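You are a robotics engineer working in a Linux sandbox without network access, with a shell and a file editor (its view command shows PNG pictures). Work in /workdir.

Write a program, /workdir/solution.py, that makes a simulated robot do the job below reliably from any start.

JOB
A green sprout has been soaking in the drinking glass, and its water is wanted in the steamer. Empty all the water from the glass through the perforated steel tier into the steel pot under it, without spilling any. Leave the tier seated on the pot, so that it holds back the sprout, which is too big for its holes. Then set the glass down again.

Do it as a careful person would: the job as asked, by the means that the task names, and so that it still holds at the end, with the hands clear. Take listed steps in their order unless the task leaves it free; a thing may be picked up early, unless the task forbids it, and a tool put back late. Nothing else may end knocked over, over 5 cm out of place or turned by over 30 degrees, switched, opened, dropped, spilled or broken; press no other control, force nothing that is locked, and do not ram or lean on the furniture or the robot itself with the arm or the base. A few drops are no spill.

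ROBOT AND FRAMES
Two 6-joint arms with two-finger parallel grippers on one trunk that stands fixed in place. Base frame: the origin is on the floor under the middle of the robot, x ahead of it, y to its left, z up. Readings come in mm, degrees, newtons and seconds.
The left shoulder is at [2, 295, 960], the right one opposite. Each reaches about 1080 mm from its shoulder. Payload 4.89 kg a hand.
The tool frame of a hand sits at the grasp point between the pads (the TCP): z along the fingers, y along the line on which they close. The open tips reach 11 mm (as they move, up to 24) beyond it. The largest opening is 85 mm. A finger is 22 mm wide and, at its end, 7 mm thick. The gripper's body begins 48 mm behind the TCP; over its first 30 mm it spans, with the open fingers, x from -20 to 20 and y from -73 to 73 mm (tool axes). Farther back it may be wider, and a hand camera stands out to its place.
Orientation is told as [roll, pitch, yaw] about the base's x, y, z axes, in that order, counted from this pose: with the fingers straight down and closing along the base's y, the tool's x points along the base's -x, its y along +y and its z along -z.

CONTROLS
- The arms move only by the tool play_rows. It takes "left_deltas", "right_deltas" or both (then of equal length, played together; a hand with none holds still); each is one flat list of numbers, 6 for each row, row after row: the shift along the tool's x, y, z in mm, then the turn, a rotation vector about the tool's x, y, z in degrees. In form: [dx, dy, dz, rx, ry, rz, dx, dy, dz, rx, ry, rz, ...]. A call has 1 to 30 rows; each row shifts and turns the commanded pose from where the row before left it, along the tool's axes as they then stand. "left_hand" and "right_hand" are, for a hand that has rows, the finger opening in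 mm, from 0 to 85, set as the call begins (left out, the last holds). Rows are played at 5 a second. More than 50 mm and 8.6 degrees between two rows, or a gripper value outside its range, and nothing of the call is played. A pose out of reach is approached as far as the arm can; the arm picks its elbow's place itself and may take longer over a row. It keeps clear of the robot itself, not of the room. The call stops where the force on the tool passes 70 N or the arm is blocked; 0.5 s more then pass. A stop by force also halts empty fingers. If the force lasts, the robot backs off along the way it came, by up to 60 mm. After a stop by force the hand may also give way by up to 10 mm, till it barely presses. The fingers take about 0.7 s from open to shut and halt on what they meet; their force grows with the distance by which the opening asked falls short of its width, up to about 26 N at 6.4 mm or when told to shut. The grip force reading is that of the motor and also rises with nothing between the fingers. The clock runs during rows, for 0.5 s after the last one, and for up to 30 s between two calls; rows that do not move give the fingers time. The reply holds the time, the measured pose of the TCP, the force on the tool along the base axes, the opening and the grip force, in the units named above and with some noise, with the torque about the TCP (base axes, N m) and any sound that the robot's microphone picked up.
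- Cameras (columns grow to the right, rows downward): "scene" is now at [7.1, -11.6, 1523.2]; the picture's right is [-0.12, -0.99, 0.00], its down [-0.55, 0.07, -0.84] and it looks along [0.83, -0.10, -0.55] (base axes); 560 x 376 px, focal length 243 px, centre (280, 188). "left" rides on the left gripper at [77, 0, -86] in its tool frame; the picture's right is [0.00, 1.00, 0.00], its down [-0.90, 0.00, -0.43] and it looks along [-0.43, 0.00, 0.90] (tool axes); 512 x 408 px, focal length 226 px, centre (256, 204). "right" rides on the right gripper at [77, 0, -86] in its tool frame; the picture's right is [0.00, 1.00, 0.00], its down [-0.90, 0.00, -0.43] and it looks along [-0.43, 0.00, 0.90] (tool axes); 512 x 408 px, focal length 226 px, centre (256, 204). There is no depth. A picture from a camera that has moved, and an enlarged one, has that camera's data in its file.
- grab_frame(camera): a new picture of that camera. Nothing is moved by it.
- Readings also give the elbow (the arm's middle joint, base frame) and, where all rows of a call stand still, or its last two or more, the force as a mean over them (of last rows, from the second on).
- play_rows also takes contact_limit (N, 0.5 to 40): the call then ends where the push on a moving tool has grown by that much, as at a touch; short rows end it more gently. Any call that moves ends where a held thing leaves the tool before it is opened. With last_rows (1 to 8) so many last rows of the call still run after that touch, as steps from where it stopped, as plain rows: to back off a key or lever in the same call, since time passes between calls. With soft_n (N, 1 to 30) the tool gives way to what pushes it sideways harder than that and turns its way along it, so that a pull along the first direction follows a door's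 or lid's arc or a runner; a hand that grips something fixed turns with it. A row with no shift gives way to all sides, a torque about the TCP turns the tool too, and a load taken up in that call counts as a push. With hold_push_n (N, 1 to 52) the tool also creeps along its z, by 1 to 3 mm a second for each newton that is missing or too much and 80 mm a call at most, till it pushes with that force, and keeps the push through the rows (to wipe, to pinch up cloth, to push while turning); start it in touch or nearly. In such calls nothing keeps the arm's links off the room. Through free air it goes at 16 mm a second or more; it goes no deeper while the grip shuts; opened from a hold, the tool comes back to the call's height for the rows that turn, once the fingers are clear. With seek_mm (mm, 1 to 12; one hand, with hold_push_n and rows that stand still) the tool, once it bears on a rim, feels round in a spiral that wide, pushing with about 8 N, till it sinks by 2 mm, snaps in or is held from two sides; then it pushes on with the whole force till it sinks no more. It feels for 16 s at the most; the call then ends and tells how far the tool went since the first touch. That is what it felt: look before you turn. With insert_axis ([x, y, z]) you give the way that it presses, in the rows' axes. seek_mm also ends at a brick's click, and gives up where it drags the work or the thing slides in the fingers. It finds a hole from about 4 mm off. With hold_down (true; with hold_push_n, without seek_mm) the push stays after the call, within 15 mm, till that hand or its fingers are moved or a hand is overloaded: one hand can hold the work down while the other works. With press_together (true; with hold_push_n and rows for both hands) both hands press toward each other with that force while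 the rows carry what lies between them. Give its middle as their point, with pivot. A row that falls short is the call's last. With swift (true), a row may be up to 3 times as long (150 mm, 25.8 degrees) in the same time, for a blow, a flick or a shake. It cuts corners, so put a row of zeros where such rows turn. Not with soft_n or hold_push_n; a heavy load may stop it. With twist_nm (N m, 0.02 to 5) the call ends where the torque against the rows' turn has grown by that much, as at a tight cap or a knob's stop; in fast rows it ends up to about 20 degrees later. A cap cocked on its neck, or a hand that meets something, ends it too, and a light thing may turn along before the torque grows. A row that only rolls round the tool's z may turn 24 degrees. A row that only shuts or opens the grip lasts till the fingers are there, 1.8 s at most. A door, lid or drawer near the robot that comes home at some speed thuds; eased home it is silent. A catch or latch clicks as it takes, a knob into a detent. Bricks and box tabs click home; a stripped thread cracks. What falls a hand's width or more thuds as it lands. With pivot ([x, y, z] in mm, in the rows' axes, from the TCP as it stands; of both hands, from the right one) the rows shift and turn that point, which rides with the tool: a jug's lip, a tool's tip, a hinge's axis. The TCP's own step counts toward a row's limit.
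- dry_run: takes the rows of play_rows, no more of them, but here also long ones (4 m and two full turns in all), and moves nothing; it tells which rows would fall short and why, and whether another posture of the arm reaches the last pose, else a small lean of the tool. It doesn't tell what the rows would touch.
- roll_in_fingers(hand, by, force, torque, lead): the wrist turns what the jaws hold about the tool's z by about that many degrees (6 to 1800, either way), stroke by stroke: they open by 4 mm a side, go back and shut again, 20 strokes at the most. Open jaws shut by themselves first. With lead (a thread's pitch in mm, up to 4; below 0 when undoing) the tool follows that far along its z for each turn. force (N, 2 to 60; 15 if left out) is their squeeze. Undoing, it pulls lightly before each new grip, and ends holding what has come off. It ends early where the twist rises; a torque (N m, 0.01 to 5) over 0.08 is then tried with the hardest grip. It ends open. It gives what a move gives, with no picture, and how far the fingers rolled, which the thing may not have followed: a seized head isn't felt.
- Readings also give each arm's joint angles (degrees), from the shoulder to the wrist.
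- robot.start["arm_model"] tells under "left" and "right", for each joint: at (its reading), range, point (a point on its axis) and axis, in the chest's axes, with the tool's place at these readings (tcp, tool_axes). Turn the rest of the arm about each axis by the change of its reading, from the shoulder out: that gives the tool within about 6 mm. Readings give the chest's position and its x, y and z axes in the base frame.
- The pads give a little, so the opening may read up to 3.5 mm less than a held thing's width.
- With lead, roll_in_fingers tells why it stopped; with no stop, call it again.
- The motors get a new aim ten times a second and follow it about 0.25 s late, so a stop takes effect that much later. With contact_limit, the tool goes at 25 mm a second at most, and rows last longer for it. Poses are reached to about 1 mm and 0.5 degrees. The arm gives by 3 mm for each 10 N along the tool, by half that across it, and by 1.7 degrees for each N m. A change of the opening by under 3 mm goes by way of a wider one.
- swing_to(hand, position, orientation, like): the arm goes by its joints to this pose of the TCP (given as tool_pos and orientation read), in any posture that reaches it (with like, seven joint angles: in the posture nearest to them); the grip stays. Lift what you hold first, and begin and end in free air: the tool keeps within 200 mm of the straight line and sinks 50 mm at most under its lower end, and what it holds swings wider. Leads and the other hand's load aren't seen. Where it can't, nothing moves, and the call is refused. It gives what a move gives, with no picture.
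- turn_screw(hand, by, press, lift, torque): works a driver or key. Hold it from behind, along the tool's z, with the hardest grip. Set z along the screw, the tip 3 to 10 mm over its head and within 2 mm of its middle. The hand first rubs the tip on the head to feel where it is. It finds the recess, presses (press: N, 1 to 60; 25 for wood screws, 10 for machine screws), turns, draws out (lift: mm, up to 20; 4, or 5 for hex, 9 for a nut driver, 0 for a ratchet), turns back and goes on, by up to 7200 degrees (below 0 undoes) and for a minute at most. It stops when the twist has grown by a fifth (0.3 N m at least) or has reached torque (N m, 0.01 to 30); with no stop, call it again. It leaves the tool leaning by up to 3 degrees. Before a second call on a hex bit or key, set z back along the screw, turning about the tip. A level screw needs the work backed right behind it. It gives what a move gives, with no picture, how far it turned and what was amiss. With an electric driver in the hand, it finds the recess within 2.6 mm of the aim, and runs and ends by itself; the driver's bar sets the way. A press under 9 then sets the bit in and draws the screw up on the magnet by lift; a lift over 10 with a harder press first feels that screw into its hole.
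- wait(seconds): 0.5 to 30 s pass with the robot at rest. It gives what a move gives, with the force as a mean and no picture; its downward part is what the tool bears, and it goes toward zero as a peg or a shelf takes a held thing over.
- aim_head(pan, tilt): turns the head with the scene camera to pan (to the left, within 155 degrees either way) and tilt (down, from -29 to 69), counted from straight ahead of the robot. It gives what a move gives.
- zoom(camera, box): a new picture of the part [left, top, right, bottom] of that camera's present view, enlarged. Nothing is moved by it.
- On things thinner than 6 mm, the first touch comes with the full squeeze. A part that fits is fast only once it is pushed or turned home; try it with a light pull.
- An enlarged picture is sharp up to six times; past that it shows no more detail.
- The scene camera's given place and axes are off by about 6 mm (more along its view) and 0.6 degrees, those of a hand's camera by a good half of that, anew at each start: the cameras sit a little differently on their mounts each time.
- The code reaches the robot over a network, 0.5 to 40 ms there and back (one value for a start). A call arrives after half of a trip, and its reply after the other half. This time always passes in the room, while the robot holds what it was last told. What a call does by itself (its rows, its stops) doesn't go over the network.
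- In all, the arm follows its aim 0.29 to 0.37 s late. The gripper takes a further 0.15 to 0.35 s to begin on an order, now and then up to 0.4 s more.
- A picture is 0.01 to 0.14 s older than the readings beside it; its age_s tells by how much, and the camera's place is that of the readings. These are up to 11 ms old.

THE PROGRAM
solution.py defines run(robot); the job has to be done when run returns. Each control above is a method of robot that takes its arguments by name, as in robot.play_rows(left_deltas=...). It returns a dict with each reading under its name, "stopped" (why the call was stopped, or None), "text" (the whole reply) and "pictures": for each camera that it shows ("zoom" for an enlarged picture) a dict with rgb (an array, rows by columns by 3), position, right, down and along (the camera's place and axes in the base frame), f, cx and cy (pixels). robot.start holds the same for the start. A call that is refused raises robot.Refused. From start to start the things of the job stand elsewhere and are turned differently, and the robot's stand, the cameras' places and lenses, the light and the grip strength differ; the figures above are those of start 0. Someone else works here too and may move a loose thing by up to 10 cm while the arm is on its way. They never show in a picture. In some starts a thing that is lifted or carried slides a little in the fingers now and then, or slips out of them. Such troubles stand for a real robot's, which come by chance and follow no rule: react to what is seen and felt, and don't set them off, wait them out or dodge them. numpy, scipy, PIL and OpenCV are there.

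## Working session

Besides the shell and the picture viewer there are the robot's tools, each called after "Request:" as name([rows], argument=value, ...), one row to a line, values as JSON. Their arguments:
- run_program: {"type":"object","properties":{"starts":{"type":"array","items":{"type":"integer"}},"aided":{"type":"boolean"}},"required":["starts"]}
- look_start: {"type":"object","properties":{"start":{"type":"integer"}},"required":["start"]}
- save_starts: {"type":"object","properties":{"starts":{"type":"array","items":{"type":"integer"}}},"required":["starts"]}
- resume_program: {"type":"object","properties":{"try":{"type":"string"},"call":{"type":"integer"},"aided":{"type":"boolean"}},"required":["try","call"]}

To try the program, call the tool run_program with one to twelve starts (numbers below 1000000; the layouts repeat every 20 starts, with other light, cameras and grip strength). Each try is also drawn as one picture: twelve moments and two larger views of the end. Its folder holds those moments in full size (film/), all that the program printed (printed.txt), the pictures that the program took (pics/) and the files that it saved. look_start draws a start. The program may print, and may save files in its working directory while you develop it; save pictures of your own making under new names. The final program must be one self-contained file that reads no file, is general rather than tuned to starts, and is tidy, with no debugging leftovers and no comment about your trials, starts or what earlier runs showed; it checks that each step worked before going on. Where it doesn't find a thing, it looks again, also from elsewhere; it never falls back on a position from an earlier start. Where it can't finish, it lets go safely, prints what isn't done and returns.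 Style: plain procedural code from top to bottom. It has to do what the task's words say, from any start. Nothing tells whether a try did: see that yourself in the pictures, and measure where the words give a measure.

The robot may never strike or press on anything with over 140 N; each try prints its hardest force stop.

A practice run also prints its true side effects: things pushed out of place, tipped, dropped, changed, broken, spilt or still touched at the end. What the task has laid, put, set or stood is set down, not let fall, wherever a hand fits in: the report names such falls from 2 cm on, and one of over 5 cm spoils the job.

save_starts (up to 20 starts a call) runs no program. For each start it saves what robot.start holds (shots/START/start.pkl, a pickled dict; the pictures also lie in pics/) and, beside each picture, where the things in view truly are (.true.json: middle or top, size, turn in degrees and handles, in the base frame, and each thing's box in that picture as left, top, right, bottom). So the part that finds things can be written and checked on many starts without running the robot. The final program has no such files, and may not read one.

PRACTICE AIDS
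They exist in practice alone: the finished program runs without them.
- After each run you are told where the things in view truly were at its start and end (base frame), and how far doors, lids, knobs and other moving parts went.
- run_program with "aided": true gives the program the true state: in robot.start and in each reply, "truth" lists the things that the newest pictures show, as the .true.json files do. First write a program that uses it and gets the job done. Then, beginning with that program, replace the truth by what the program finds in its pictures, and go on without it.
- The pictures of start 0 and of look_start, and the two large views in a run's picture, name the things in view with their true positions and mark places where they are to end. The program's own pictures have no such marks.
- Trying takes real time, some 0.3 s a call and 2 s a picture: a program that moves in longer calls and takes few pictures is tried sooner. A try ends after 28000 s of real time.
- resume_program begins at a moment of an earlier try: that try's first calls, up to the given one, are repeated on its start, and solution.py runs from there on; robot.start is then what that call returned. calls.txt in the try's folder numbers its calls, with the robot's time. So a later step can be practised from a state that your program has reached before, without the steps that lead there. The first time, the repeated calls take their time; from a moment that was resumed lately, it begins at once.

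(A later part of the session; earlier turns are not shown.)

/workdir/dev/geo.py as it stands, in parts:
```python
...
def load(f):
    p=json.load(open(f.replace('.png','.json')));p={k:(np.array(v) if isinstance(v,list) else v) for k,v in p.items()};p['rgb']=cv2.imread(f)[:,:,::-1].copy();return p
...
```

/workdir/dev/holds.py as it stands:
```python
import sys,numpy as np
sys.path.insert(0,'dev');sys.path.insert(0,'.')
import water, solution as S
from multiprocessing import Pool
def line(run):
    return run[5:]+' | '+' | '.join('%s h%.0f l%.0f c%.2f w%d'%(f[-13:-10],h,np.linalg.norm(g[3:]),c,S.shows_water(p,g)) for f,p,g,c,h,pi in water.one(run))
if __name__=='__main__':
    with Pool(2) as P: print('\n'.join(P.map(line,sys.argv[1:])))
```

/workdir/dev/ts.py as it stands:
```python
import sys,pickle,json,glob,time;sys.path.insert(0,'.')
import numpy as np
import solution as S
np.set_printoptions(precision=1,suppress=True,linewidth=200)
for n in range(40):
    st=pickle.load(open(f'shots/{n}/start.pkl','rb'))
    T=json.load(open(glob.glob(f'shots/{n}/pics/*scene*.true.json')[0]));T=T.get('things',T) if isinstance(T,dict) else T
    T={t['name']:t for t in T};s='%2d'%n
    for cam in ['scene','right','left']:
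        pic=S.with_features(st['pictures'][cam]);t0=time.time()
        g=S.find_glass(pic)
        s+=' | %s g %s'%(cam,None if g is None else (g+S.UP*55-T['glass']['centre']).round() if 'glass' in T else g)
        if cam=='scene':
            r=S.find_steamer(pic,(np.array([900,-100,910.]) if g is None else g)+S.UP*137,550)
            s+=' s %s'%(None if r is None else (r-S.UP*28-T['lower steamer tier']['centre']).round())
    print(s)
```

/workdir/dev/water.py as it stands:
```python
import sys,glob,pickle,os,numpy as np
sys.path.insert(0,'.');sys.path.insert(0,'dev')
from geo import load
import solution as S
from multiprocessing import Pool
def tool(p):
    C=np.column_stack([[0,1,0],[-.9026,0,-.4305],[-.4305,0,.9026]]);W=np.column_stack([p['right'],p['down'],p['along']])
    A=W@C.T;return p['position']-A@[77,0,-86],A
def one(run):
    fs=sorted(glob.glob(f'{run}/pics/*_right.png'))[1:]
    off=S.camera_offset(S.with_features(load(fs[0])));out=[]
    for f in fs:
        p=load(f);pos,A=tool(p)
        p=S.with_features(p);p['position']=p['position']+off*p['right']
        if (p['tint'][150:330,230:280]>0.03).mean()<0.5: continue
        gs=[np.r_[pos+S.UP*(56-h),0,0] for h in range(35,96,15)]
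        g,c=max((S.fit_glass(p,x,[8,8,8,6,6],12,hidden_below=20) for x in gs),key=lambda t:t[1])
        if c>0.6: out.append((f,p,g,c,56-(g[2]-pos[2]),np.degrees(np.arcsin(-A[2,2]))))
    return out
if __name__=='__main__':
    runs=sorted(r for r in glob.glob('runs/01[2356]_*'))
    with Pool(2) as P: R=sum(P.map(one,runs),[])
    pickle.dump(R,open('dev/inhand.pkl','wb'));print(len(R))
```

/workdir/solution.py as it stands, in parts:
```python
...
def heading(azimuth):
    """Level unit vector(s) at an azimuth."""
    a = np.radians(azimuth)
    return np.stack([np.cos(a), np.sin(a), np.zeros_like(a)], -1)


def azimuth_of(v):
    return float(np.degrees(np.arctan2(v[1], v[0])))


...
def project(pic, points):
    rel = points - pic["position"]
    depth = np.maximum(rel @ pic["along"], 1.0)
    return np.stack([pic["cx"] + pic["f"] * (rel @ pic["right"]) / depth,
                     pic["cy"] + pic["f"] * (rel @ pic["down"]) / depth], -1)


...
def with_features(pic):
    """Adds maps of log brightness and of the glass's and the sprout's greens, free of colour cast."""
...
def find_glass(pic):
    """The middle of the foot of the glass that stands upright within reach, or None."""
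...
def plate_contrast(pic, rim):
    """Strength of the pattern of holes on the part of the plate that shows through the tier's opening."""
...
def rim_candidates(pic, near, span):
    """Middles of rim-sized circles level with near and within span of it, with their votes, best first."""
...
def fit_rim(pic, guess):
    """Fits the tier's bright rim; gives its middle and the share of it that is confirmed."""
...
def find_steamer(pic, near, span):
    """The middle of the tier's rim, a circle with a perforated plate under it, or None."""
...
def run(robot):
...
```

Request:
run_program(starts=[112,113,114,115,116,117,118,119,120,121,122,123])

```text
start 112: the program ran to its end; ended at 97 s after 55 calls; force stops 0; side effects: none; picture: runs/020_start112/film.png
truly, at the start (base frame, mm): glass middle [905.0, -184.0, 965.0], turned -135.0 degrees; steamer pot middle [705.0, 21.0, 955.0], turned 104.0 degrees; lower steamer tier middle [705.0, 21.0, 1019.0], turned 104.0 degrees
truly, at the end (base frame, mm): glass middle [903.0, -180.0, 965.0], turned -138.0 degrees; steamer pot middle [705.0, 21.0, 955.0], turned 104.0 degrees; lower steamer tier middle [705.0, 21.0, 1019.0], turned 104.0 degrees
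truly, parts that move: left fryer dial turns from 0 (shut) to 210 (open) degrees: 0 at the start, 0 to 0 on the way, 0 at the end; left fryer drawer slides from 0 (shut) to 210 (open) mm: 0 at the start, 0 to 0 on the way, 0 at the end; pan drawer slides from 0 (shut) to 390 (open) mm: 0 at the start, 0 to 0 on the way, 0 at the end; baking drawer slides from 0 (shut) to 390 (open) mm: 0 at the start, 0 to 0 on the way, 0 at the end; right fryer drawer slides from 0 (shut) to 210 (open) mm: 0 at the start, 0 to 0 on the way, 0 at the end; twin fryer wall switch turns from -9 (shut) to 9 (open) degrees: 9 at the start, 9 to 9 on the way, 9 at the end; red cooker switch turns from -9 (shut) to 9 (open) degrees: 9 at the start, 9 to 9 on the way, 9 at the end
The glass is empty and stands on the worktop; the seated tier holds the sprout.

start 113: the program ran to its end; ended at 102 s after 54 calls; force stops 0; side effects: none; picture: runs/020_start113/film.png
truly, at the start (base frame, mm): glass middle [940.0, -148.0, 965.0], turned -135.0 degrees; steamer pot middle [716.0, 75.0, 955.0], turned 20.0 degrees; lower steamer tier middle [716.0, 75.0, 1019.0], turned 20.0 degrees
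truly, at the end (base frame, mm): glass middle [940.0, -146.0, 965.0], turned -140.0 degrees; steamer pot middle [716.0, 75.0, 955.0], turned 20.0 degrees; lower steamer tier middle [716.0, 75.0, 1019.0], turned 20.0 degrees
truly, parts that move: left fryer dial turns from 0 (shut) to 210 (open) degrees: 0 at the start, 0 to 0 on the way, 0 at the end; left fryer drawer slides from 0 (shut) to 210 (open) mm: 0 at the start, 0 to 0 on the way, 0 at the end; pan drawer slides from 0 (shut) to 390 (open) mm: 0 at the start, 0 to 0 on the way, 0 at the end; baking drawer slides from 0 (shut) to 390 (open) mm: 0 at the start, 0 to 0 on the way, 0 at the end; right fryer drawer slides from 0 (shut) to 210 (open) mm: 0 at the start, 0 to 0 on the way, 0 at the end; twin fryer wall switch turns from -9 (shut) to 9 (open) degrees: 9 at the start, 9 to 9 on the way, 9 at the end; red cooker switch turns from -9 (shut) to 9 (open) degrees: 9 at the start, 9 to 9 on the way, 9 at the end
The glass is empty and stands on the worktop; the seated tier holds the sprout.

start 114: the program ran to its end; ended at 98 s after 54 calls; force stops 0; side effects: none; picture: runs/020_start114/film.png
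truly, at the start (base frame, mm): glass middle [870.0, -78.0, 965.0], turned -135.0 degrees; steamer pot middle [711.0, 105.0, 955.0], turned 35.0 degrees; lower steamer tier middle [711.0, 105.0, 1019.0], turned 35.0 degrees
truly, at the end (base frame, mm): glass middle [872.0, -76.0, 965.0], turned -136.0 degrees; steamer pot middle [711.0, 105.0, 955.0], turned 35.0 degrees; lower steamer tier middle [711.0, 105.0, 1019.0], turned 35.0 degrees
truly, parts that move: left fryer dial turns from 0 (shut) to 210 (open) degrees: 0 at the start, 0 to 0 on the way, 0 at the end; left fryer drawer slides from 0 (shut) to 210 (open) mm: 0 at the start, 0 to 0 on the way, 0 at the end; pan drawer slides from 0 (shut) to 390 (open) mm: 0 at the start, 0 to 0 on the way, 0 at the end; baking drawer slides from 0 (shut) to 390 (open) mm: 0 at the start, 0 to 0 on the way, 0 at the end; right fryer drawer slides from 0 (shut) to 210 (open) mm: 0 at the start, 0 to 0 on the way, 0 at the end; twin fryer wall switch turns from -9 (shut) to 9 (open) degrees: 9 at the start, 9 to 9 on the way, 9 at the end; red cooker switch turns from -9 (shut) to 9 (open) degrees: 9 at the start, 9 to 9 on the way, 9 at the end
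The glass is empty and stands on the worktop; the seated tier holds the sprout.

start 115: the program ran to its end; ended at 113 s after 65 calls; force stops 0; side effects: none; picture: runs/020_start115/film.png
truly, at the start (base frame, mm): glass middle [940.0, -148.0, 965.0], turned -135.0 degrees; steamer pot middle [796.0, 102.0, 955.0], turned -17.0 degrees; lower steamer tier middle [796.0, 102.0, 1019.0], turned -17.0 degrees
truly, at the end (base frame, mm): glass middle [943.0, -147.0, 965.0], turned -135.0 degrees; steamer pot middle [796.0, 102.0, 955.0], turned -17.0 degrees; lower steamer tier middle [796.0, 102.0, 1019.0], turned -17.0 degrees
truly, parts that move: left fryer dial turns from 0 (shut) to 210 (open) degrees: 0 at the start, 0 to 0 on the way, 0 at the end; left fryer drawer slides from 0 (shut) to 210 (open) mm: 0 at the start, 0 to 0 on the way, 0 at the end; pan drawer slides from 0 (shut) to 390 (open) mm: 0 at the start, 0 to 0 on the way, 0 at the end; baking drawer slides from 0 (shut) to 390 (open) mm: 0 at the start, 0 to 0 on the way, 0 at the end; right fryer drawer slides from 0 (shut) to 210 (open) mm: 0 at the start, 0 to 0 on the way, 0 at the end; twin fryer wall switch turns from -9 (shut) to 9 (open) degrees: 9 at the start, 9 to 9 on the way, 9 at the end; red cooker switch turns from -9 (shut) to 9 (open) degrees: 9 at the start, 9 to 9 on the way, 9 at the end
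Setback: the hand fell short of its pose
The glass is empty and stands on the worktop; the seated tier holds the sprout.

start 116: the program ran to its end; ended at 98 s after 54 calls; force stops 0; side effects: none; picture: runs/020_start116/film.png
truly, at the start (base frame, mm): glass middle [905.0, -113.0, 965.0], turned -135.0 degrees; steamer pot middle [689.0, 60.0, 955.0], turned -148.0 degrees; lower steamer tier middle [689.0, 60.0, 1019.0], turned -148.0 degrees
truly, at the end (base frame, mm): glass middle [903.0, -114.0, 965.0], turned -136.0 degrees; steamer pot middle [689.0, 60.0, 955.0], turned -148.0 degrees; lower steamer tier middle [689.0, 60.0, 1019.0], turned -148.0 degrees
truly, parts that move: left fryer dial turns from 0 (shut) to 210 (open) degrees: 0 at the start, 0 to 0 on the way, 0 at the end; left fryer drawer slides from 0 (shut) to 210 (open) mm: 0 at the start, 0 to 0 on the way, 0 at the end; pan drawer slides from 0 (shut) to 390 (open) mm: 0 at the start, 0 to 0 on the way, 0 at the end; baking drawer slides from 0 (shut) to 390 (open) mm: 0 at the start, 0 to 0 on the way, 0 at the end; right fryer drawer slides from 0 (shut) to 210 (open) mm: 0 at the start, 0 to 0 on the way, 0 at the end; twin fryer wall switch turns from -9 (shut) to 9 (open) degrees: 9 at the start, 9 to 9 on the way, 9 at the end; red cooker switch turns from -9 (shut) to 9 (open) degrees: 9 at the start, 9 to 9 on the way, 9 at the end
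The glass is empty and stands on the worktop; the seated tier holds the sprout.

start 117: the program ran to its end; ended at 98 s after 54 calls; force stops 0; side effects: none; picture: runs/020_start117/film.png
truly, at the start (base frame, mm): glass middle [870.0, -78.0, 965.0], turned -135.0 degrees; steamer pot middle [741.0, 118.0, 955.0], turned -160.0 degrees; lower steamer tier middle [741.0, 118.0, 1019.0], turned -160.0 degrees
truly, at the end (base frame, mm): glass middle [871.0, -76.0, 965.0], turned -136.0 degrees; steamer pot middle [741.0, 118.0, 955.0], turned -160.0 degrees; lower steamer tier middle [741.0, 118.0, 1019.0], turned -160.0 degrees
truly, parts that move: left fryer dial turns from 0 (shut) to 210 (open) degrees: 0 at the start, 0 to 0 on the way, 0 at the end; left fryer drawer slides from 0 (shut) to 210 (open) mm: 0 at the start, 0 to 0 on the way, 0 at the end; pan drawer slides from 0 (shut) to 390 (open) mm: 0 at the start, 0 to 0 on the way, 0 at the end; baking drawer slides from 0 (shut) to 390 (open) mm: 0 at the start, 0 to 0 on the way, 0 at the end; right fryer drawer slides from 0 (shut) to 210 (open) mm: 0 at the start, 0 to 0 on the way, 0 at the end; twin fryer wall switch turns from -9 (shut) to 9 (open) degrees: 9 at the start, 9 to 9 on the way, 9 at the end; red cooker switch turns from -9 (shut) to 9 (open) degrees: 9 at the start, 9 to 9 on the way, 9 at the end
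The glass is empty and stands on the worktop; the seated tier holds the sprout.

start 118: the program ran to its end; ended at 101 s after 55 calls; force stops 0; side effects: none; picture: runs/020_start118/film.png
truly, at the start (base frame, mm): glass middle [940.0, -78.0, 965.0], turned -135.0 degrees; steamer pot middle [654.0, 131.0, 955.0], turned -41.0 degrees; lower steamer tier middle [654.0, 131.0, 1019.0], turned -41.0 degrees
truly, at the end (base frame, mm): glass middle [946.0, -75.0, 965.0], turned -140.0 degrees; steamer pot middle [654.0, 131.0, 955.0], turned -41.0 degrees; lower steamer tier middle [654.0, 131.0, 1019.0], turned -41.0 degrees; sprout middle [620.0, 176.0, 1010.0], turned 177.0 degrees
truly, parts that move: left fryer dial turns from 0 (shut) to 210 (open) degrees: 0 at the start, 0 to 0 on the way, 0 at the end; left fryer drawer slides from 0 (shut) to 210 (open) mm: 0 at the start, 0 to 0 on the way, 0 at the end; pan drawer slides from 0 (shut) to 390 (open) mm: 0 at the start, 0 to 0 on the way, 0 at the end; baking drawer slides from 0 (shut) to 390 (open) mm: 0 at the start, 0 to 0 on the way, 0 at the end; right fryer drawer slides from 0 (shut) to 210 (open) mm: 0 at the start, 0 to 0 on the way, 0 at the end; right fryer dial turns from 0 (shut) to 210 (open) degrees: 0 at the start, 0 to 0 on the way, 0 at the end; twin fryer wall switch turns from -9 (shut) to 9 (open) degrees: 9 at the start, 9 to 9 on the way, 9 at the end
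The glass is empty and stands on the worktop; the seated tier holds the sprout.

start 119: the program ran to its end; ended at 148 s after 88 calls; force stops 0; side effects: none; picture: runs/020_start119/film.png
truly, at the start (base frame, mm): glass middle [905.0, -113.0, 965.0], turned -135.0 degrees; steamer pot middle [754.0, 32.0, 955.0], turned 35.0 degrees; lower steamer tier middle [754.0, 32.0, 1019.0], turned 35.0 degrees
truly, at the end (base frame, mm): glass middle [907.0, -116.0, 965.0], turned -137.0 degrees; steamer pot middle [754.0, 32.0, 955.0], turned 35.0 degrees; lower steamer tier middle [754.0, 32.0, 1019.0], turned 35.0 degrees
truly, parts that move: left fryer dial turns from 0 (shut) to 210 (open) degrees: 0 at the start, 0 to 0 on the way, 0 at the end; left fryer drawer slides from 0 (shut) to 210 (open) mm: 0 at the start, 0 to 0 on the way, 0 at the end; pan drawer slides from 0 (shut) to 390 (open) mm: 0 at the start, 0 to 0 on the way, 0 at the end; baking drawer slides from 0 (shut) to 390 (open) mm: 0 at the start, 0 to 0 on the way, 0 at the end; right fryer drawer slides from 0 (shut) to 210 (open) mm: 0 at the start, 0 to 0 on the way, 0 at the end; twin fryer wall switch turns from -9 (shut) to 9 (open) degrees: 9 at the start, 9 to 9 on the way, 9 at the end; red cooker switch turns from -9 (shut) to 9 (open) degrees: 9 at the start, 9 to 9 on the way, 9 at the end
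Setback: the glass has slid too far in the fingers
The glass is empty and stands on the worktop; the seated tier holds the sprout.

start 120: the program ran to its end; ended at 98 s after 54 calls; force stops 0; side effects: none; picture: runs/020_start120/film.png
truly, at the start (base frame, mm): glass middle [940.0, -148.0, 965.0], turned -135.0 degrees; steamer pot middle [750.0, 2.0, 955.0], turned -155.0 degrees; lower steamer tier middle [750.0, 2.0, 1019.0], turned -155.0 degrees
truly, at the end (base frame, mm): glass middle [944.0, -146.0, 965.0], turned -136.0 degrees; steamer pot middle [750.0, 2.0, 955.0], turned -155.0 degrees; lower steamer tier middle [750.0, 2.0, 1019.0], turned -155.0 degrees
truly, parts that move: left fryer dial turns from 0 (shut) to 210 (open) degrees: 0 at the start, 0 to 0 on the way, 0 at the end; left fryer drawer slides from 0 (shut) to 210 (open) mm: 0 at the start, 0 to 0 on the way, 0 at the end; pan drawer slides from 0 (shut) to 390 (open) mm: 0 at the start, 0 to 0 on the way, 0 at the end; baking drawer slides from 0 (shut) to 390 (open) mm: 0 at the start, 0 to 0 on the way, 0 at the end; right fryer drawer slides from 0 (shut) to 210 (open) mm: 0 at the start, 0 to 0 on the way, 0 at the end; twin fryer wall switch turns from -9 (shut) to 9 (open) degrees: 9 at the start, 9 to 9 on the way, 9 at the end; red cooker switch turns from -9 (shut) to 9 (open) degrees: 9 at the start, 9 to 9 on the way, 9 at the end
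The glass is empty and stands on the worktop; the seated tier holds the sprout.

start 121: the program ran to its end; ended at 98 s after 54 calls; force stops 0; side effects: none; picture: runs/020_start121/film.png
truly, at the start (base frame, mm): glass middle [905.0, -113.0, 965.0], turned -135.0 degrees; steamer pot middle [762.0, 115.0, 955.0], turned -8.0 degrees; lower steamer tier middle [762.0, 115.0, 1019.0], turned -8.0 degrees
truly, at the end (base frame, mm): glass middle [906.0, -110.0, 965.0], turned -135.0 degrees; steamer pot middle [762.0, 115.0, 955.0], turned -8.0 degrees; lower steamer tier middle [762.0, 115.0, 1019.0], turned -8.0 degrees
truly, parts that move: left fryer dial turns from 0 (shut) to 210 (open) degrees: 0 at the start, 0 to 0 on the way, 0 at the end; left fryer drawer slides from 0 (shut) to 210 (open) mm: 0 at the start, 0 to 0 on the way, 0 at the end; pan drawer slides from 0 (shut) to 390 (open) mm: 0 at the start, 0 to 0 on the way, 0 at the end; baking drawer slides from 0 (shut) to 390 (open) mm: 0 at the start, 0 to 0 on the way, 0 at the end; right fryer drawer slides from 0 (shut) to 210 (open) mm: 0 at the start, 0 to 0 on the way, 0 at the end; twin fryer wall switch turns from -9 (shut) to 9 (open) degrees: 9 at the start, 9 to 9 on the way, 9 at the end; red cooker switch turns from -9 (shut) to 9 (open) degrees: 9 at the start, 9 to 9 on the way, 9 at the end
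The glass is empty and stands on the worktop; the seated tier holds the sprout.

start 122: the program ran to its end; ended at 99 s after 54 calls; force stops 0; side effects: none; picture: runs/020_start122/film.png
truly, at the start (base frame, mm): glass middle [940.0, -148.0, 965.0], turned -135.0 degrees; steamer pot middle [657.0, 46.0, 955.0], turned 143.0 degrees; lower steamer tier middle [657.0, 46.0, 1019.0], turned 143.0 degrees
truly, at the end (base frame, mm): glass middle [944.0, -146.0, 965.0], turned -135.0 degrees; steamer pot middle [657.0, 46.0, 955.0], turned 143.0 degrees; lower steamer tier middle [657.0, 46.0, 1019.0], turned 143.0 degrees
truly, parts that move: left fryer dial turns from 0 (shut) to 210 (open) degrees: 0 at the start, 0 to 0 on the way, 0 at the end; left fryer drawer slides from 0 (shut) to 210 (open) mm: 0 at the start, 0 to 0 on the way, 0 at the end; pan drawer slides from 0 (shut) to 390 (open) mm: 0 at the start, 0 to 0 on the way, 0 at the end; baking drawer slides from 0 (shut) to 390 (open) mm: 0 at the start, 0 to 0 on the way, 0 at the end; right fryer drawer slides from 0 (shut) to 210 (open) mm: 0 at the start, 0 to 0 on the way, 0 at the end; twin fryer wall switch turns from -9 (shut) to 9 (open) degrees: 9 at the start, 9 to 9 on the way, 9 at the end; red cooker switch turns from -9 (shut) to 9 (open) degrees: 9 at the start, 9 to 9 on the way, 9 at the end
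The glass is empty and stands on the worktop; the seated tier holds the sprout.

start 123: the program ran to its end; ended at 100 s after 54 calls; force stops 0; side effects: none; picture: runs/020_start123/film.png
truly, at the start (base frame, mm): glass middle [940.0, -148.0, 965.0], turned -135.0 degrees; steamer pot middle [703.0, 62.0, 955.0], turned 72.0 degrees; lower steamer tier middle [703.0, 62.0, 1019.0], turned 72.0 degrees
truly, at the end (base frame, mm): glass middle [941.0, -148.0, 965.0], turned -136.0 degrees; steamer pot middle [703.0, 62.0, 955.0], turned 72.0 degrees; lower steamer tier middle [703.0, 62.0, 1019.0], turned 72.0 degrees
truly, parts that move: left fryer dial turns from 0 (shut) to 210 (open) degrees: 0 at the start, 0 to 0 on the way, 0 at the end; left fryer drawer slides from 0 (shut) to 210 (open) mm: 0 at the start, 0 to 0 on the way, 0 at the end; pan drawer slides from 0 (shut) to 390 (open) mm: 0 at the start, 0 to 0 on the way, 0 at the end; baking drawer slides from 0 (shut) to 390 (open) mm: 0 at the start, 0 to 0 on the way, 0 at the end; right fryer drawer slides from 0 (shut) to 210 (open) mm: 0 at the start, 0 to 0 on the way, 0 at the end; twin fryer wall switch turns from -9 (shut) to 9 (open) degrees: 9 at the start, 9 to 9 on the way, 9 at the end; red cooker switch turns from -9 (shut) to 9 (open) degrees: 9 at the start, 9 to 9 on the way, 9 at the end
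The glass is empty and stands on the worktop; the seated tier holds the sprout.
```

```bash
cd /workdir && python3 dev/holds.py runs/020_* | tee dev/holds020.txt; sed -n '28,65p' runs/020_start115/calls.txt | pr -3 -t -w 110; python3 - <<'E'
import glob,cv2,numpy as np
tiles=[]
for line in open('dev/holds020.txt'):
    parts=line.strip().split(' | ');run='runs/'+parts[0];n=parts[-1].split()[0]
    a=cv2.imread(f'{run}/pics/{n}_right.png')[70:370,106:406]
    z=cv2.resize(cv2.imread(sorted(glob.glob(f'{run}/pics/*_zoom.png'))[-1]),(300,300),interpolation=cv2.INTER_AREA)
    t=np.hstack([a,z]).copy();cv2.putText(t,parts[0][9:],(4,20),0,.7,(0,255,255),2);tiles.append(t)
cv2.imwrite('dev/v.png',np.vstack([np.hstack(tiles[i:i+3]) for i in range(0,12,3)]))
E
```

```text
020_start112 | 028 h52 l0 c0.90 w1 | 033 h84 l1 c1.00 w0 | 039 h85 l1 c0.99 w1 | 049 h82 l3 c1.00 w0 | 050 h82 l3 c1.00 w0
020_start113 | 028 h51 l1 c1.00 w1 | 033 h52 l1 c0.93 w1 | 038 h52 l1 c0.99 w1 | 048 h41 l1 c0.99 w0 | 049 h41 l1 c0.97 w0
020_start114 | 027 h51 l1 c0.97 w1 | 032 h51 l1 c0.91 w1 | 037 h51 l1 c0.98 w1 | 047 h51 l1 c0.99 w0 | 048 h51 l2 c0.99 w0
020_start115 | 041 h54 l1 c1.00 w1 | 046 h54 l1 c0.98 w1 | 051 h54 l1 c0.96 w1 | 061 h54 l1 c0.95 w0 | 062 h54 l1 c0.96 w0
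020_start116 | 028 h51 l1 c1.00 w1 | 033 h51 l1 c0.93 w1 | 038 h51 l1 c1.00 w1 | 048 h51 l1 c1.00 w0 | 049 h51 l1 c0.99 w0
020_start117 | 027 h51 l1 c0.78 w1 | 032 h51 l1 c0.89 w1 | 037 h51 l0 c1.00 w1 | 047 h51 l0 c1.00 w0 | 048 h51 l0 c1.00 w0
020_start118 | 028 h50 l1 c0.96 w1 | 033 h57 l2 c0.95 w1 | 039 h57 l1 c0.98 w1 | 049 h54 l4 c0.92 w0 | 050 h54 l4 c0.96 w0
020_start119 | 028 h49 l1 c1.00 w1 | 033 h93 l4 c0.89 w0 | 069 h52 l1 c0.99 w1 | 074 h52 l1 c0.97 w1 | 078 h52 l1 c0.96 w1 | 088 h52 l1 c1.00 w0 | 089 h52 l1 c1.00 w0
020_start120 | 028 h50 l1 c1.00 w1 | 033 h51 l1 c0.94 w1 | 038 h51 l1 c0.96 w1 | 048 h51 l1 c0.97 w0 | 049 h51 l1 c0.97 w0
020_start121 | 028 h50 l0 c1.00 w1 | 033 h50 l0 c0.94 w1 | 038 h50 l0 c0.98 w1 | 048 h50 l1 c0.98 w0 | 049 h50 l1 c0.98 w0
020_start122 | 028 h54 l0 c0.97 w1 | 033 h55 l0 c0.91 w1 | 038 h55 l1 c1.00 w1 | 048 h55 l1 c1.00 w0 | 049 h55 l1 c1.00 w0
020_start123 | 028 h53 l2 c0.73 w1 | 033 h52 l1 c0.99 w1 | 038 h52 l1 c1.00 w1 | 048 h52 l0 c0.99 w0 | 049 h52 l1 c0.99 w0
28 37.4 s play_rows		     41 54.0 s dry_run			  54 87.9 s zoom
29 37.4 s grab_frame		     42 58.9 s play_rows		  55 90.6 s play_rows
30 37.5 s zoom			     43 58.9 s grab_frame		  56 97.3 s play_rows
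31 39.8 s play_rows		     44 59.4 s zoom			  57 101.4 s play_rows
32 39.8 s grab_frame		     45 62.6 s play_rows		  58 102.5 s play_rows
33 39.9 s zoom			     46 69.3 s play_rows		  59 104.5 s play_rows
34 45.4 s play_rows		     47 71.2 s play_rows		  60 107.0 s play_rows
35 45.4 s grab_frame		     48 74.7 s wait			  61 109.5 s play_rows
36 48.2 s play_rows		     49 81.0 s play_rows		  62 109.5 s grab_frame
37 49.9 s play_rows		     50 81.0 s grab_frame		  63 109.6 s dry_run
38 53.2 s play_rows		     51 81.7 s grab_frame		  64 112.7 s play_rows
39 53.2 s grab_frame		     52 83.0 s dry_run			  65 112.7 s zoom
40 53.7 s zoom			     53 87.9 s play_rows
```

View /workdir/dev/v.png

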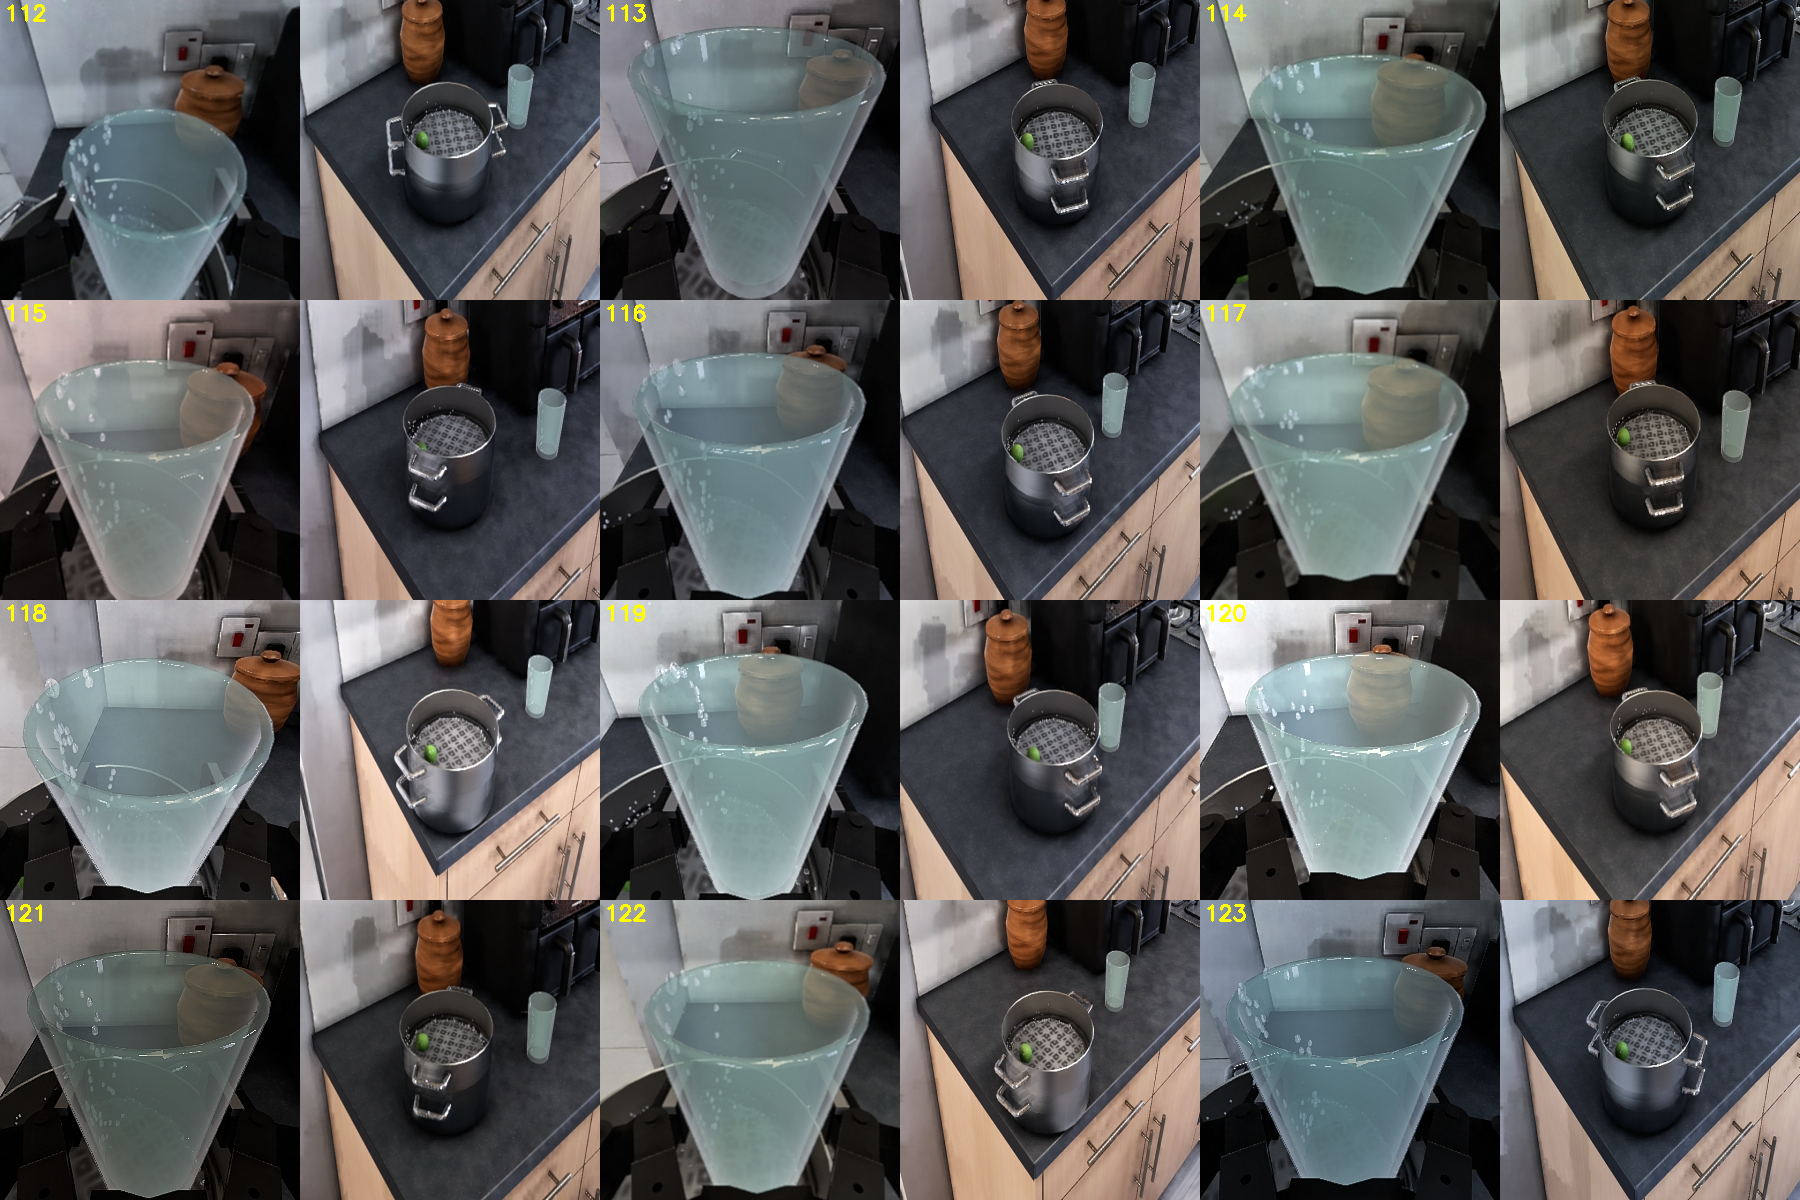

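```bash
cd /workdir && sed -n '1,27p' runs/020_start115/calls.txt | pr -3 -t -w 110; ls runs/020_start115/pics/*.png | head -20; python3 - <<'E'
import sys,glob,numpy as np
sys.path.insert(0,'.');sys.path.insert(0,'dev')
from geo import load
import solution as S, water
np.set_printoptions(precision=0,suppress=True)
for f in sorted(glob.glob('runs/020_start115/pics/*_right.png'))[1:7]:
    p=load(f);pos,A=water.tool(p);p=S.with_features(p)
    foot=S.find_glass(p);rim=S.find_steamer(p,np.array([796,102,1046.]),130)
    print(f[-13:],pos,round(S.azimuth_of(A[:,2])),foot,rim)
E
```

```text
1 3.0 s play_rows		     10 17.3 s grab_frame		  19 27.9 s play_rows
2 6.0 s play_rows		     11 19.7 s play_rows		  20 28.9 s aim_head
3 9.5 s swing_to		     12 19.7 s dry_run			  21 28.9 s grab_frame
4 11.2 s play_rows		     13 19.7 s dry_run			  22 29.9 s grab_frame
5 12.3 s aim_head		     14 21.8 s play_rows		  23 30.0 s zoom
6 12.3 s grab_frame		     15 23.6 s play_rows		  24 30.8 s dry_run
7 12.4 s grab_frame		     16 24.9 s aim_head			  25 34.3 s play_rows
8 16.0 s play_rows		     17 24.9 s grab_frame		  26 34.3 s grab_frame
9 17.3 s aim_head		     18 24.9 s grab_frame		  27 34.4 s zoom
runs/020_start115/pics/000_left.png
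runs/020_start115/pics/000_right.png
runs/020_start115/pics/000_scene.png
runs/020_start115/pics/008_right.png
runs/020_start115/pics/009_scene.png
runs/020_start115/pics/012_right.png
runs/020_start115/pics/021_right.png
runs/020_start115/pics/022_scene.png
runs/020_start115/pics/025_right.png
runs/020_start115/pics/026_scene.png
runs/020_start115/pics/027_zoom.png
runs/020_start115/pics/030_right.png
runs/020_start115/pics/031_zoom.png
runs/020_start115/pics/034_right.png
runs/020_start115/pics/035_zoom.png
runs/020_start115/pics/037_right.png
runs/020_start115/pics/038_zoom.png
runs/020_start115/pics/041_right.png
runs/020_start115/pics/046_right.png
runs/020_start115/pics/047_zoom.png
008_right.png [ 558. -381. 1220.] 35 [ 934. -149.  917.] None
012_right.png [ 798. -511. 1209.] 35 [ 935. -149.  915.] None
021_right.png [ 559. -380. 1219.] 35 [ 932. -151.  919.] [ 789.  100. 1056.]
025_right.png [ 582. -223. 1210.] 35 [ 933. -148.  917.] [ 791.  103. 1053.]
030_right.png [ 780. -278. 1116.] 40 [ 935. -149.  914.] None
034_right.png [ 799. -265.  975.] 40 [ 936. -149.  913.] None
```

```bash
cd /workdir && cat > dev/cands.py <<'E'
import sys,glob,numpy as np,cv2
sys.path.insert(0,'.');sys.path.insert(0,'dev')
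from geo import load
import solution as S
np.set_printoptions(precision=0,suppress=True)
ims=[]
for f in sys.argv[1:]:
    p=S.with_features(load(f));foot=np.array([934,-149,917.]);im=cv2.resize(p['rgb'][:,:,::-1],None,fx=1.2,fy=1.2)
    print(f)
    for guess,votes in S.rim_candidates(p,foot+S.UP*137,550):
        rim,c=S.fit_rim(p,guess);h=S.plate_contrast(p,rim);ok=c>.45 and h>.04
        print('  ',rim,'votes %.2f conf %.2f holes %.3f'%(votes,c,h),ok)
        for u,v in S.project(p,rim+S.heading(np.arange(0,360,6.))*104.3): cv2.circle(im,(int(u*1.2),int(v*1.2)),1,(0,255,0) if ok else (0,0,255),-1)
    ims.append(cv2.copyMakeBorder(im,0,490-im.shape[0],0,0,0))
cv2.imwrite('dev/v.png',np.hstack(ims))
E
python3 dev/cands.py runs/020_start115/pics/{008_right,009_scene,012_right}.png
```

```text
runs/020_start115/pics/008_right.png
   [ 789.   99. 1057.] votes 0.72 conf 0.42 holes 0.109 False
   [ 732.   17. 1070.] votes 0.35 conf 0.06 holes 0.044 False
   [ 751.   13. 1044.] votes 0.34 conf 0.15 holes 0.040 False
   [1217. -485. 1058.] votes 0.28 conf 0.47 holes 0.108 True
   [ 718.  -44. 1067.] votes 0.28 conf 0.12 holes 0.023 False
   [ 715.    2. 1053.] votes 0.26 conf 0.09 holes 0.038 False
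runs/020_start115/pics/009_scene.png
   [ 797.  103. 1057.] votes 0.51 conf 0.82 holes 0.099 True
   [ 741.   88. 1055.] votes 0.50 conf 0.12 holes 0.072 False
   [1243. -468. 1027.] votes 0.27 conf 0.57 holes 0.121 True
   [ 964. -376. 1054.] votes 0.26 conf 0.33 holes 0.010 False
   [1137. -511. 1066.] votes 0.26 conf 0.54 holes 0.097 True
   [ 643.   89. 1055.] votes 0.25 conf 0.16 holes 0.066 False
runs/020_start115/pics/012_right.png
   [ 789.   88. 1061.] votes 0.41 conf 0.23 holes 0.112 False
   [1220. -602. 1055.] votes 0.35 conf 0.30 holes 0.173 False
   [1338. -482. 1035.] votes 0.30 conf 0.28 holes 0.133 False
   [1381. -475. 1034.] votes 0.28 conf 0.33 holes 0.165 False
   [ 772.    9. 1054.] votes 0.27 conf 0.03 holes 0.033 False
   [1138. -326. 1065.] votes 0.27 conf 0.23 holes 0.052 False
```

View /workdir/dev/v.png

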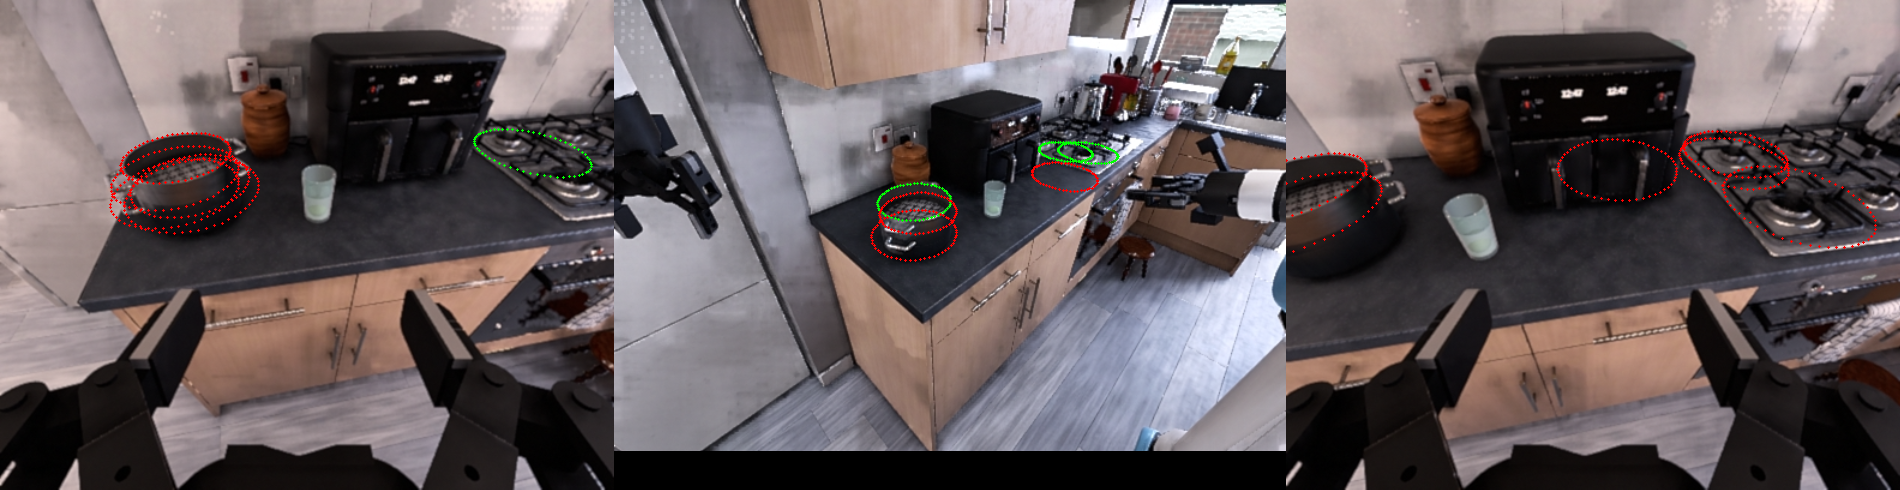

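```bash
cd /workdir && ls shots/0/pics | head; cat > dev/rimstat.py <<'E'
import sys,glob,json,pickle,re,numpy as np
sys.path.insert(0,'.');sys.path.insert(0,'dev')
from geo import load
import solution as S
from multiprocessing import Pool
def truth(n):
    for f in glob.glob(f'shots/{n%20}/pics/*.true.json')+glob.glob(f'shots/{n%20+20}/pics/*.true.json'):
        t=json.load(open(f));t=t if isinstance(t,list) else t.get('things',t)
        for x in (t if isinstance(t,list) else [dict(v,name=k) for k,v in t.items()]):
            if 'pot' in x.get('name',''): return np.array([*x['middle'][:2],1047.])
def one(run):
    n=int(run.split('start')[1]);T=truth(n);out=[]
    R=sorted(glob.glob(run+'/pics/*_right.png'))[1:3];C=sorted(glob.glob(run+'/pics/*_scene.png'))[1:2];Z=sorted(glob.glob(run+'/pics/*_zoom.png'))
    for kind,fs in(('ready',R[:1]),('close',R[1:]),('scene',C),('zoom',Z)):
        for f in fs:
            p=S.with_features(load(f));near,span=(T+[10,10,3],130) if kind=='zoom' else (np.array([915,-120,1050.]),550)
            for g,v in S.rim_candidates(p,near,span):
                rim,c=S.fit_rim(p,g);out.append((f,kind,np.linalg.norm((rim-T)[:2]),v,c,S.plate_contrast(p,rim)))
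    return out
if __name__=='__main__':
    runs=sorted(glob.glob('runs/01[2356]_*')+glob.glob('runs/02*'))
    print([truth(n) for n in (0,15)])
    with Pool(2) as P: pickle.dump(sum(P.map(one,runs),[]),open('dev/rimstat.pkl','wb'))
E
time python3 dev/rimstat.py; python3 - <<'E'
import pickle,numpy as np
R=pickle.load(open('/workdir/dev/rimstat.pkl','rb'))
np.set_printoptions(precision=2,suppress=True)
for kind in('ready','close','scene','zoom'):
    fs=sorted({r[0] for r in R if r[1]==kind})
    T=[max([r[3:] for r in R if r[0]==f and r[2]<22],key=lambda r:r[0]+r[1],default=(0,0,0)) for f in fs];T=np.array(T)
    F=np.array([r[3:] for r in R if r[1]==kind and r[2]>=22 and r[5]>0.04])
    print(kind,len(fs),'true min',T.min(0),'p10',np.percentile(T,10,axis=0),'lowest sums',np.sort(T[:,0]+T[:,1])[:8],'| false max',F.max(0),'top sums',np.sort(F[:,0]+F[:,1])[-5:])
    k=np.argsort(T[:,0]+T[:,1])[:4];print('   ',[(fs[i][5:].replace('/pics',''),T[i]) for i in k])
    print('    false',F[np.argsort(-F[:,0]-F[:,1])[:4]].tolist().__repr__()[:0],F[np.argsort(-F[:,0]-F[:,1])[:4]].round(2).tolist())
E
```

```text
000_left.json
000_left.png
000_left.true.json
000_right.json
000_right.png
000_right.true.json
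000_scene.json
000_scene.png
000_scene.true.jsonTraceback (most recent call last):
  File "/workdir/dev/rimstat.py", line 22, in <module>
    print([truth(n) for n in (0,15)])
           ~~~~~^^^
  File "/workdir/dev/rimstat.py", line 10, in truth
    if 'pot' in x.get('name',''): return np.array([*x['middle'][:2],1047.])
                                                    ~^^^^^^^^^^
KeyError: 'middle'

real	0m1.054s
user	0m1.165s
sys	0m0.100s
Traceback (most recent call last):
  File "<stdin>", line 2, in <module>
FileNotFoundError: [Errno 2] No such file or directory: '/workdir/dev/rimstat.pkl'
```

```bash
cd /workdir && head -c 900 shots/0/pics/000_scene.true.json; echo; grep -n "true" dev/ts.py dev/common.py | head
```

```text
{"time_s": 0.0, "things": [{"name": "glass", "centre": [940.0, -148.0, 965.0], "size": [70.0, 67.0, 110.0], "yaw": -135.0, "tilt": 0, "foot_top_z": [910.0, 1020.0], "box": [275, 163, 291, 191]}, {"name": "steamer pot", "centre": [750.0, 2.0, 955.0], "size": [287.0, 200.0, 90.0], "yaw": -155.0, "tilt": 0, "foot_top_z": [910.0, 1000.0], "box": [221, 203, 278, 234]}, {"name": "lower steamer tier", "centre": [750.0, 2.0, 1019.0], "size": [287.0, 205.0, 56.0], "yaw": -155.0, "tilt": 0, "foot_top_z": [991.0, 1047.0], "box": [219, 172, 279, 217]}]}
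dev/ts.py:7:    T=json.load(open(glob.glob(f'shots/{n}/pics/*scene*.true.json')[0]));T=T.get('things',T) if isinstance(T,dict) else T
```

```bash
cd /workdir && sed -i "s/x\['middle'\]/x['centre']/" dev/rimstat.py && time python3 dev/rimstat.py; cat > dev/rimstat2.py <<'E'
import pickle,numpy as np
R=pickle.load(open('/workdir/dev/rimstat.pkl','rb'))
np.set_printoptions(precision=2,suppress=True,linewidth=200)
for kind in('ready','close','scene','zoom'):
    fs=sorted({r[0] for r in R if r[1]==kind})
    T=[max([r[3:] for r in R if r[0]==f and r[2]<22],key=lambda r:r[0]+r[1],default=(0,0,0)) for f in fs];T=np.array(T)
    F=np.array([r[3:] for r in R if r[1]==kind and r[2]>=22 and r[5]>0.04])
    print(kind,len(fs),'true min',T.min(0),'p10',np.percentile(T,10,axis=0),'lowest sums',np.sort(T[:,0]+T[:,1])[:8],'| false max',F.max(0),'top sums',np.sort(F[:,0]+F[:,1])[-5:])
    k=np.argsort(T[:,0]+T[:,1])[:4];print('   ',[(fs[i][5:].replace('/pics',''),T[i].round(2).tolist()) for i in k])
    print('    false',F[np.argsort(-F[:,0]-F[:,1])[:5]].round(2).tolist())
E
python3 dev/rimstat2.py
```

```text
[array([ 750.,    2., 1047.]), array([ 796.,  102., 1047.])]
ready 38 true min [0.49 0.4  0.08] p10 [0.54 0.44 0.1 ] lowest sums [0.97 0.98 0.99 0.99 1.03 1.04 1.14 1.15] | false max [0.45 0.56 0.29] top sums [0.81 0.82 0.83 0.85 0.89]
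    [('015_start105/008_right.png', [0.52, 0.45, 0.13]), ('013_start105/008_right.png', [0.52, 0.46, 0.13]), ('012_start105/008_right.png', [0.54, 0.45, 0.12]), ('012_start110/008_right.png', [0.59, 0.4, 0.09])]
    false [[0.33, 0.56, 0.12], [0.31, 0.54, 0.16], [0.36, 0.47, 0.17], [0.32, 0.5, 0.09], [0.28, 0.53, 0.14]]
close 38 true min [0.41 0.23 0.1 ] p10 [0.55 0.63 0.11] lowest sums [0.64 1.13 1.15 1.16 1.18 1.23 1.25 1.27] | false max [0.51 0.43 0.24] top sums [0.68 0.69 0.71 0.71 0.72]
    [('020_start115/012_right.png', [0.41, 0.23, 0.12]), ('012_start101/012_right.png', [0.58, 0.55, 0.11]), ('020_start122/012_right.png', [0.61, 0.54, 0.13]), ('013_start110/013_right.png', [0.53, 0.63, 0.1])]
    false [[0.29, 0.43, 0.24], [0.28, 0.43, 0.21], [0.3, 0.41, 0.2], [0.28, 0.41, 0.21], [0.31, 0.38, 0.21]]
scene 38 true min [0.4  0.62 0.08] p10 [0.44 0.66 0.09] lowest sums [1.09 1.09 1.12 1.15 1.16 1.16 1.16 1.18] | false max [0.56 0.79 0.28] top sums [1.06 1.09 1.09 1.1  1.13]
    [('015_start107/009_scene.png', [0.4, 0.69, 0.08]), ('012_start107/009_scene.png', [0.4, 0.69, 0.08]), ('020_start112/009_scene.png', [0.43, 0.69, 0.09]), ('020_start120/009_scene.png', [0.5, 0.65, 0.09])]
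    false [[0.34, 0.79, 0.1], [0.35, 0.75, 0.11], [0.34, 0.75, 0.12], [0.34, 0.75, 0.12], [0.4, 0.67, 0.26]]
zoom 362 true min [0.43 0.61 0.13] p10 [0.56 0.76 0.15] lowest sums [1.06 1.08 1.09 1.1  1.1  1.11 1.12 1.12] | false max [0.56 0.45 0.32] top sums [0.87 0.89 0.89 0.89 0.93]
    [('013_start15/039_zoom.png', [0.43, 0.63, 0.25]), ('013_start110/090_zoom.png', [0.45, 0.62, 0.25]), ('013_start2/040_zoom.png', [0.49, 0.61, 0.23]), ('020_start117/038_zoom.png', [0.44, 0.66, 0.27])]
    false [[0.48, 0.45, 0.09], [0.46, 0.43, 0.1], [0.46, 0.43, 0.1], [0.45, 0.44, 0.1], [0.45, 0.42, 0.1]]
real	1m29.704s
user	2m51.800s
sys	0m1.937s
```

```bash
cd /workdir && python3 - <<'E'
import pickle,numpy as np
R=pickle.load(open('/workdir/dev/rimstat.pkl','rb'))
rules={'old':(lambda v,c,h:c>.45 and h>.04,lambda v,c,h:c+v+3*min(h,.15)),
       'new':(lambda v,c,h:c>.35 and h>.04 and c+2*v>1.3,lambda v,c,h:c+2*v)}
for name,(ok,sc) in rules.items():
  for kind in('ready','close','scene','zoom'):
    fs=sorted({r[0] for r in R if r[1]==kind});res=[];marg=[];fa=0
    for f in fs:
        C=[r for r in R if r[0]==f and ok(*r[3:])]
        b=max(C,key=lambda r:sc(*r[3:]),default=None)
        res.append('none' if b is None else 'ok' if b[2]<22 else 'WRONG')
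        t=[sc(*r[3:]) for r in C if r[2]<22];w=[sc(*r[3:]) for r in C if r[2]>=22];fa+=bool(w)
        if t and w: marg.append(max(t)-max(w))
    print(name,kind,{k:res.count(k) for k in set(res)},'pics with a passing false one',fa,'least margin',round(min(marg),2) if marg else None)
E
```

```text
old ready {'ok': 32, 'none': 5, 'WRONG': 1} pics with a passing false one 14 least margin 0.46
old close {'ok': 37, 'none': 1} pics with a passing false one 0 least margin None
old scene {'ok': 35, 'WRONG': 3} pics with a passing false one 32 least margin -0.11
old zoom {'ok': 362} pics with a passing false one 0 least margin None
new ready {'ok': 38} pics with a passing false one 0 least margin None
new close {'ok': 37, 'none': 1} pics with a passing false one 0 least margin None
new scene {'ok': 38} pics with a passing false one 13 least margin 0.06
new zoom {'ok': 362} pics with a passing false one 8 least margin 0.23
```

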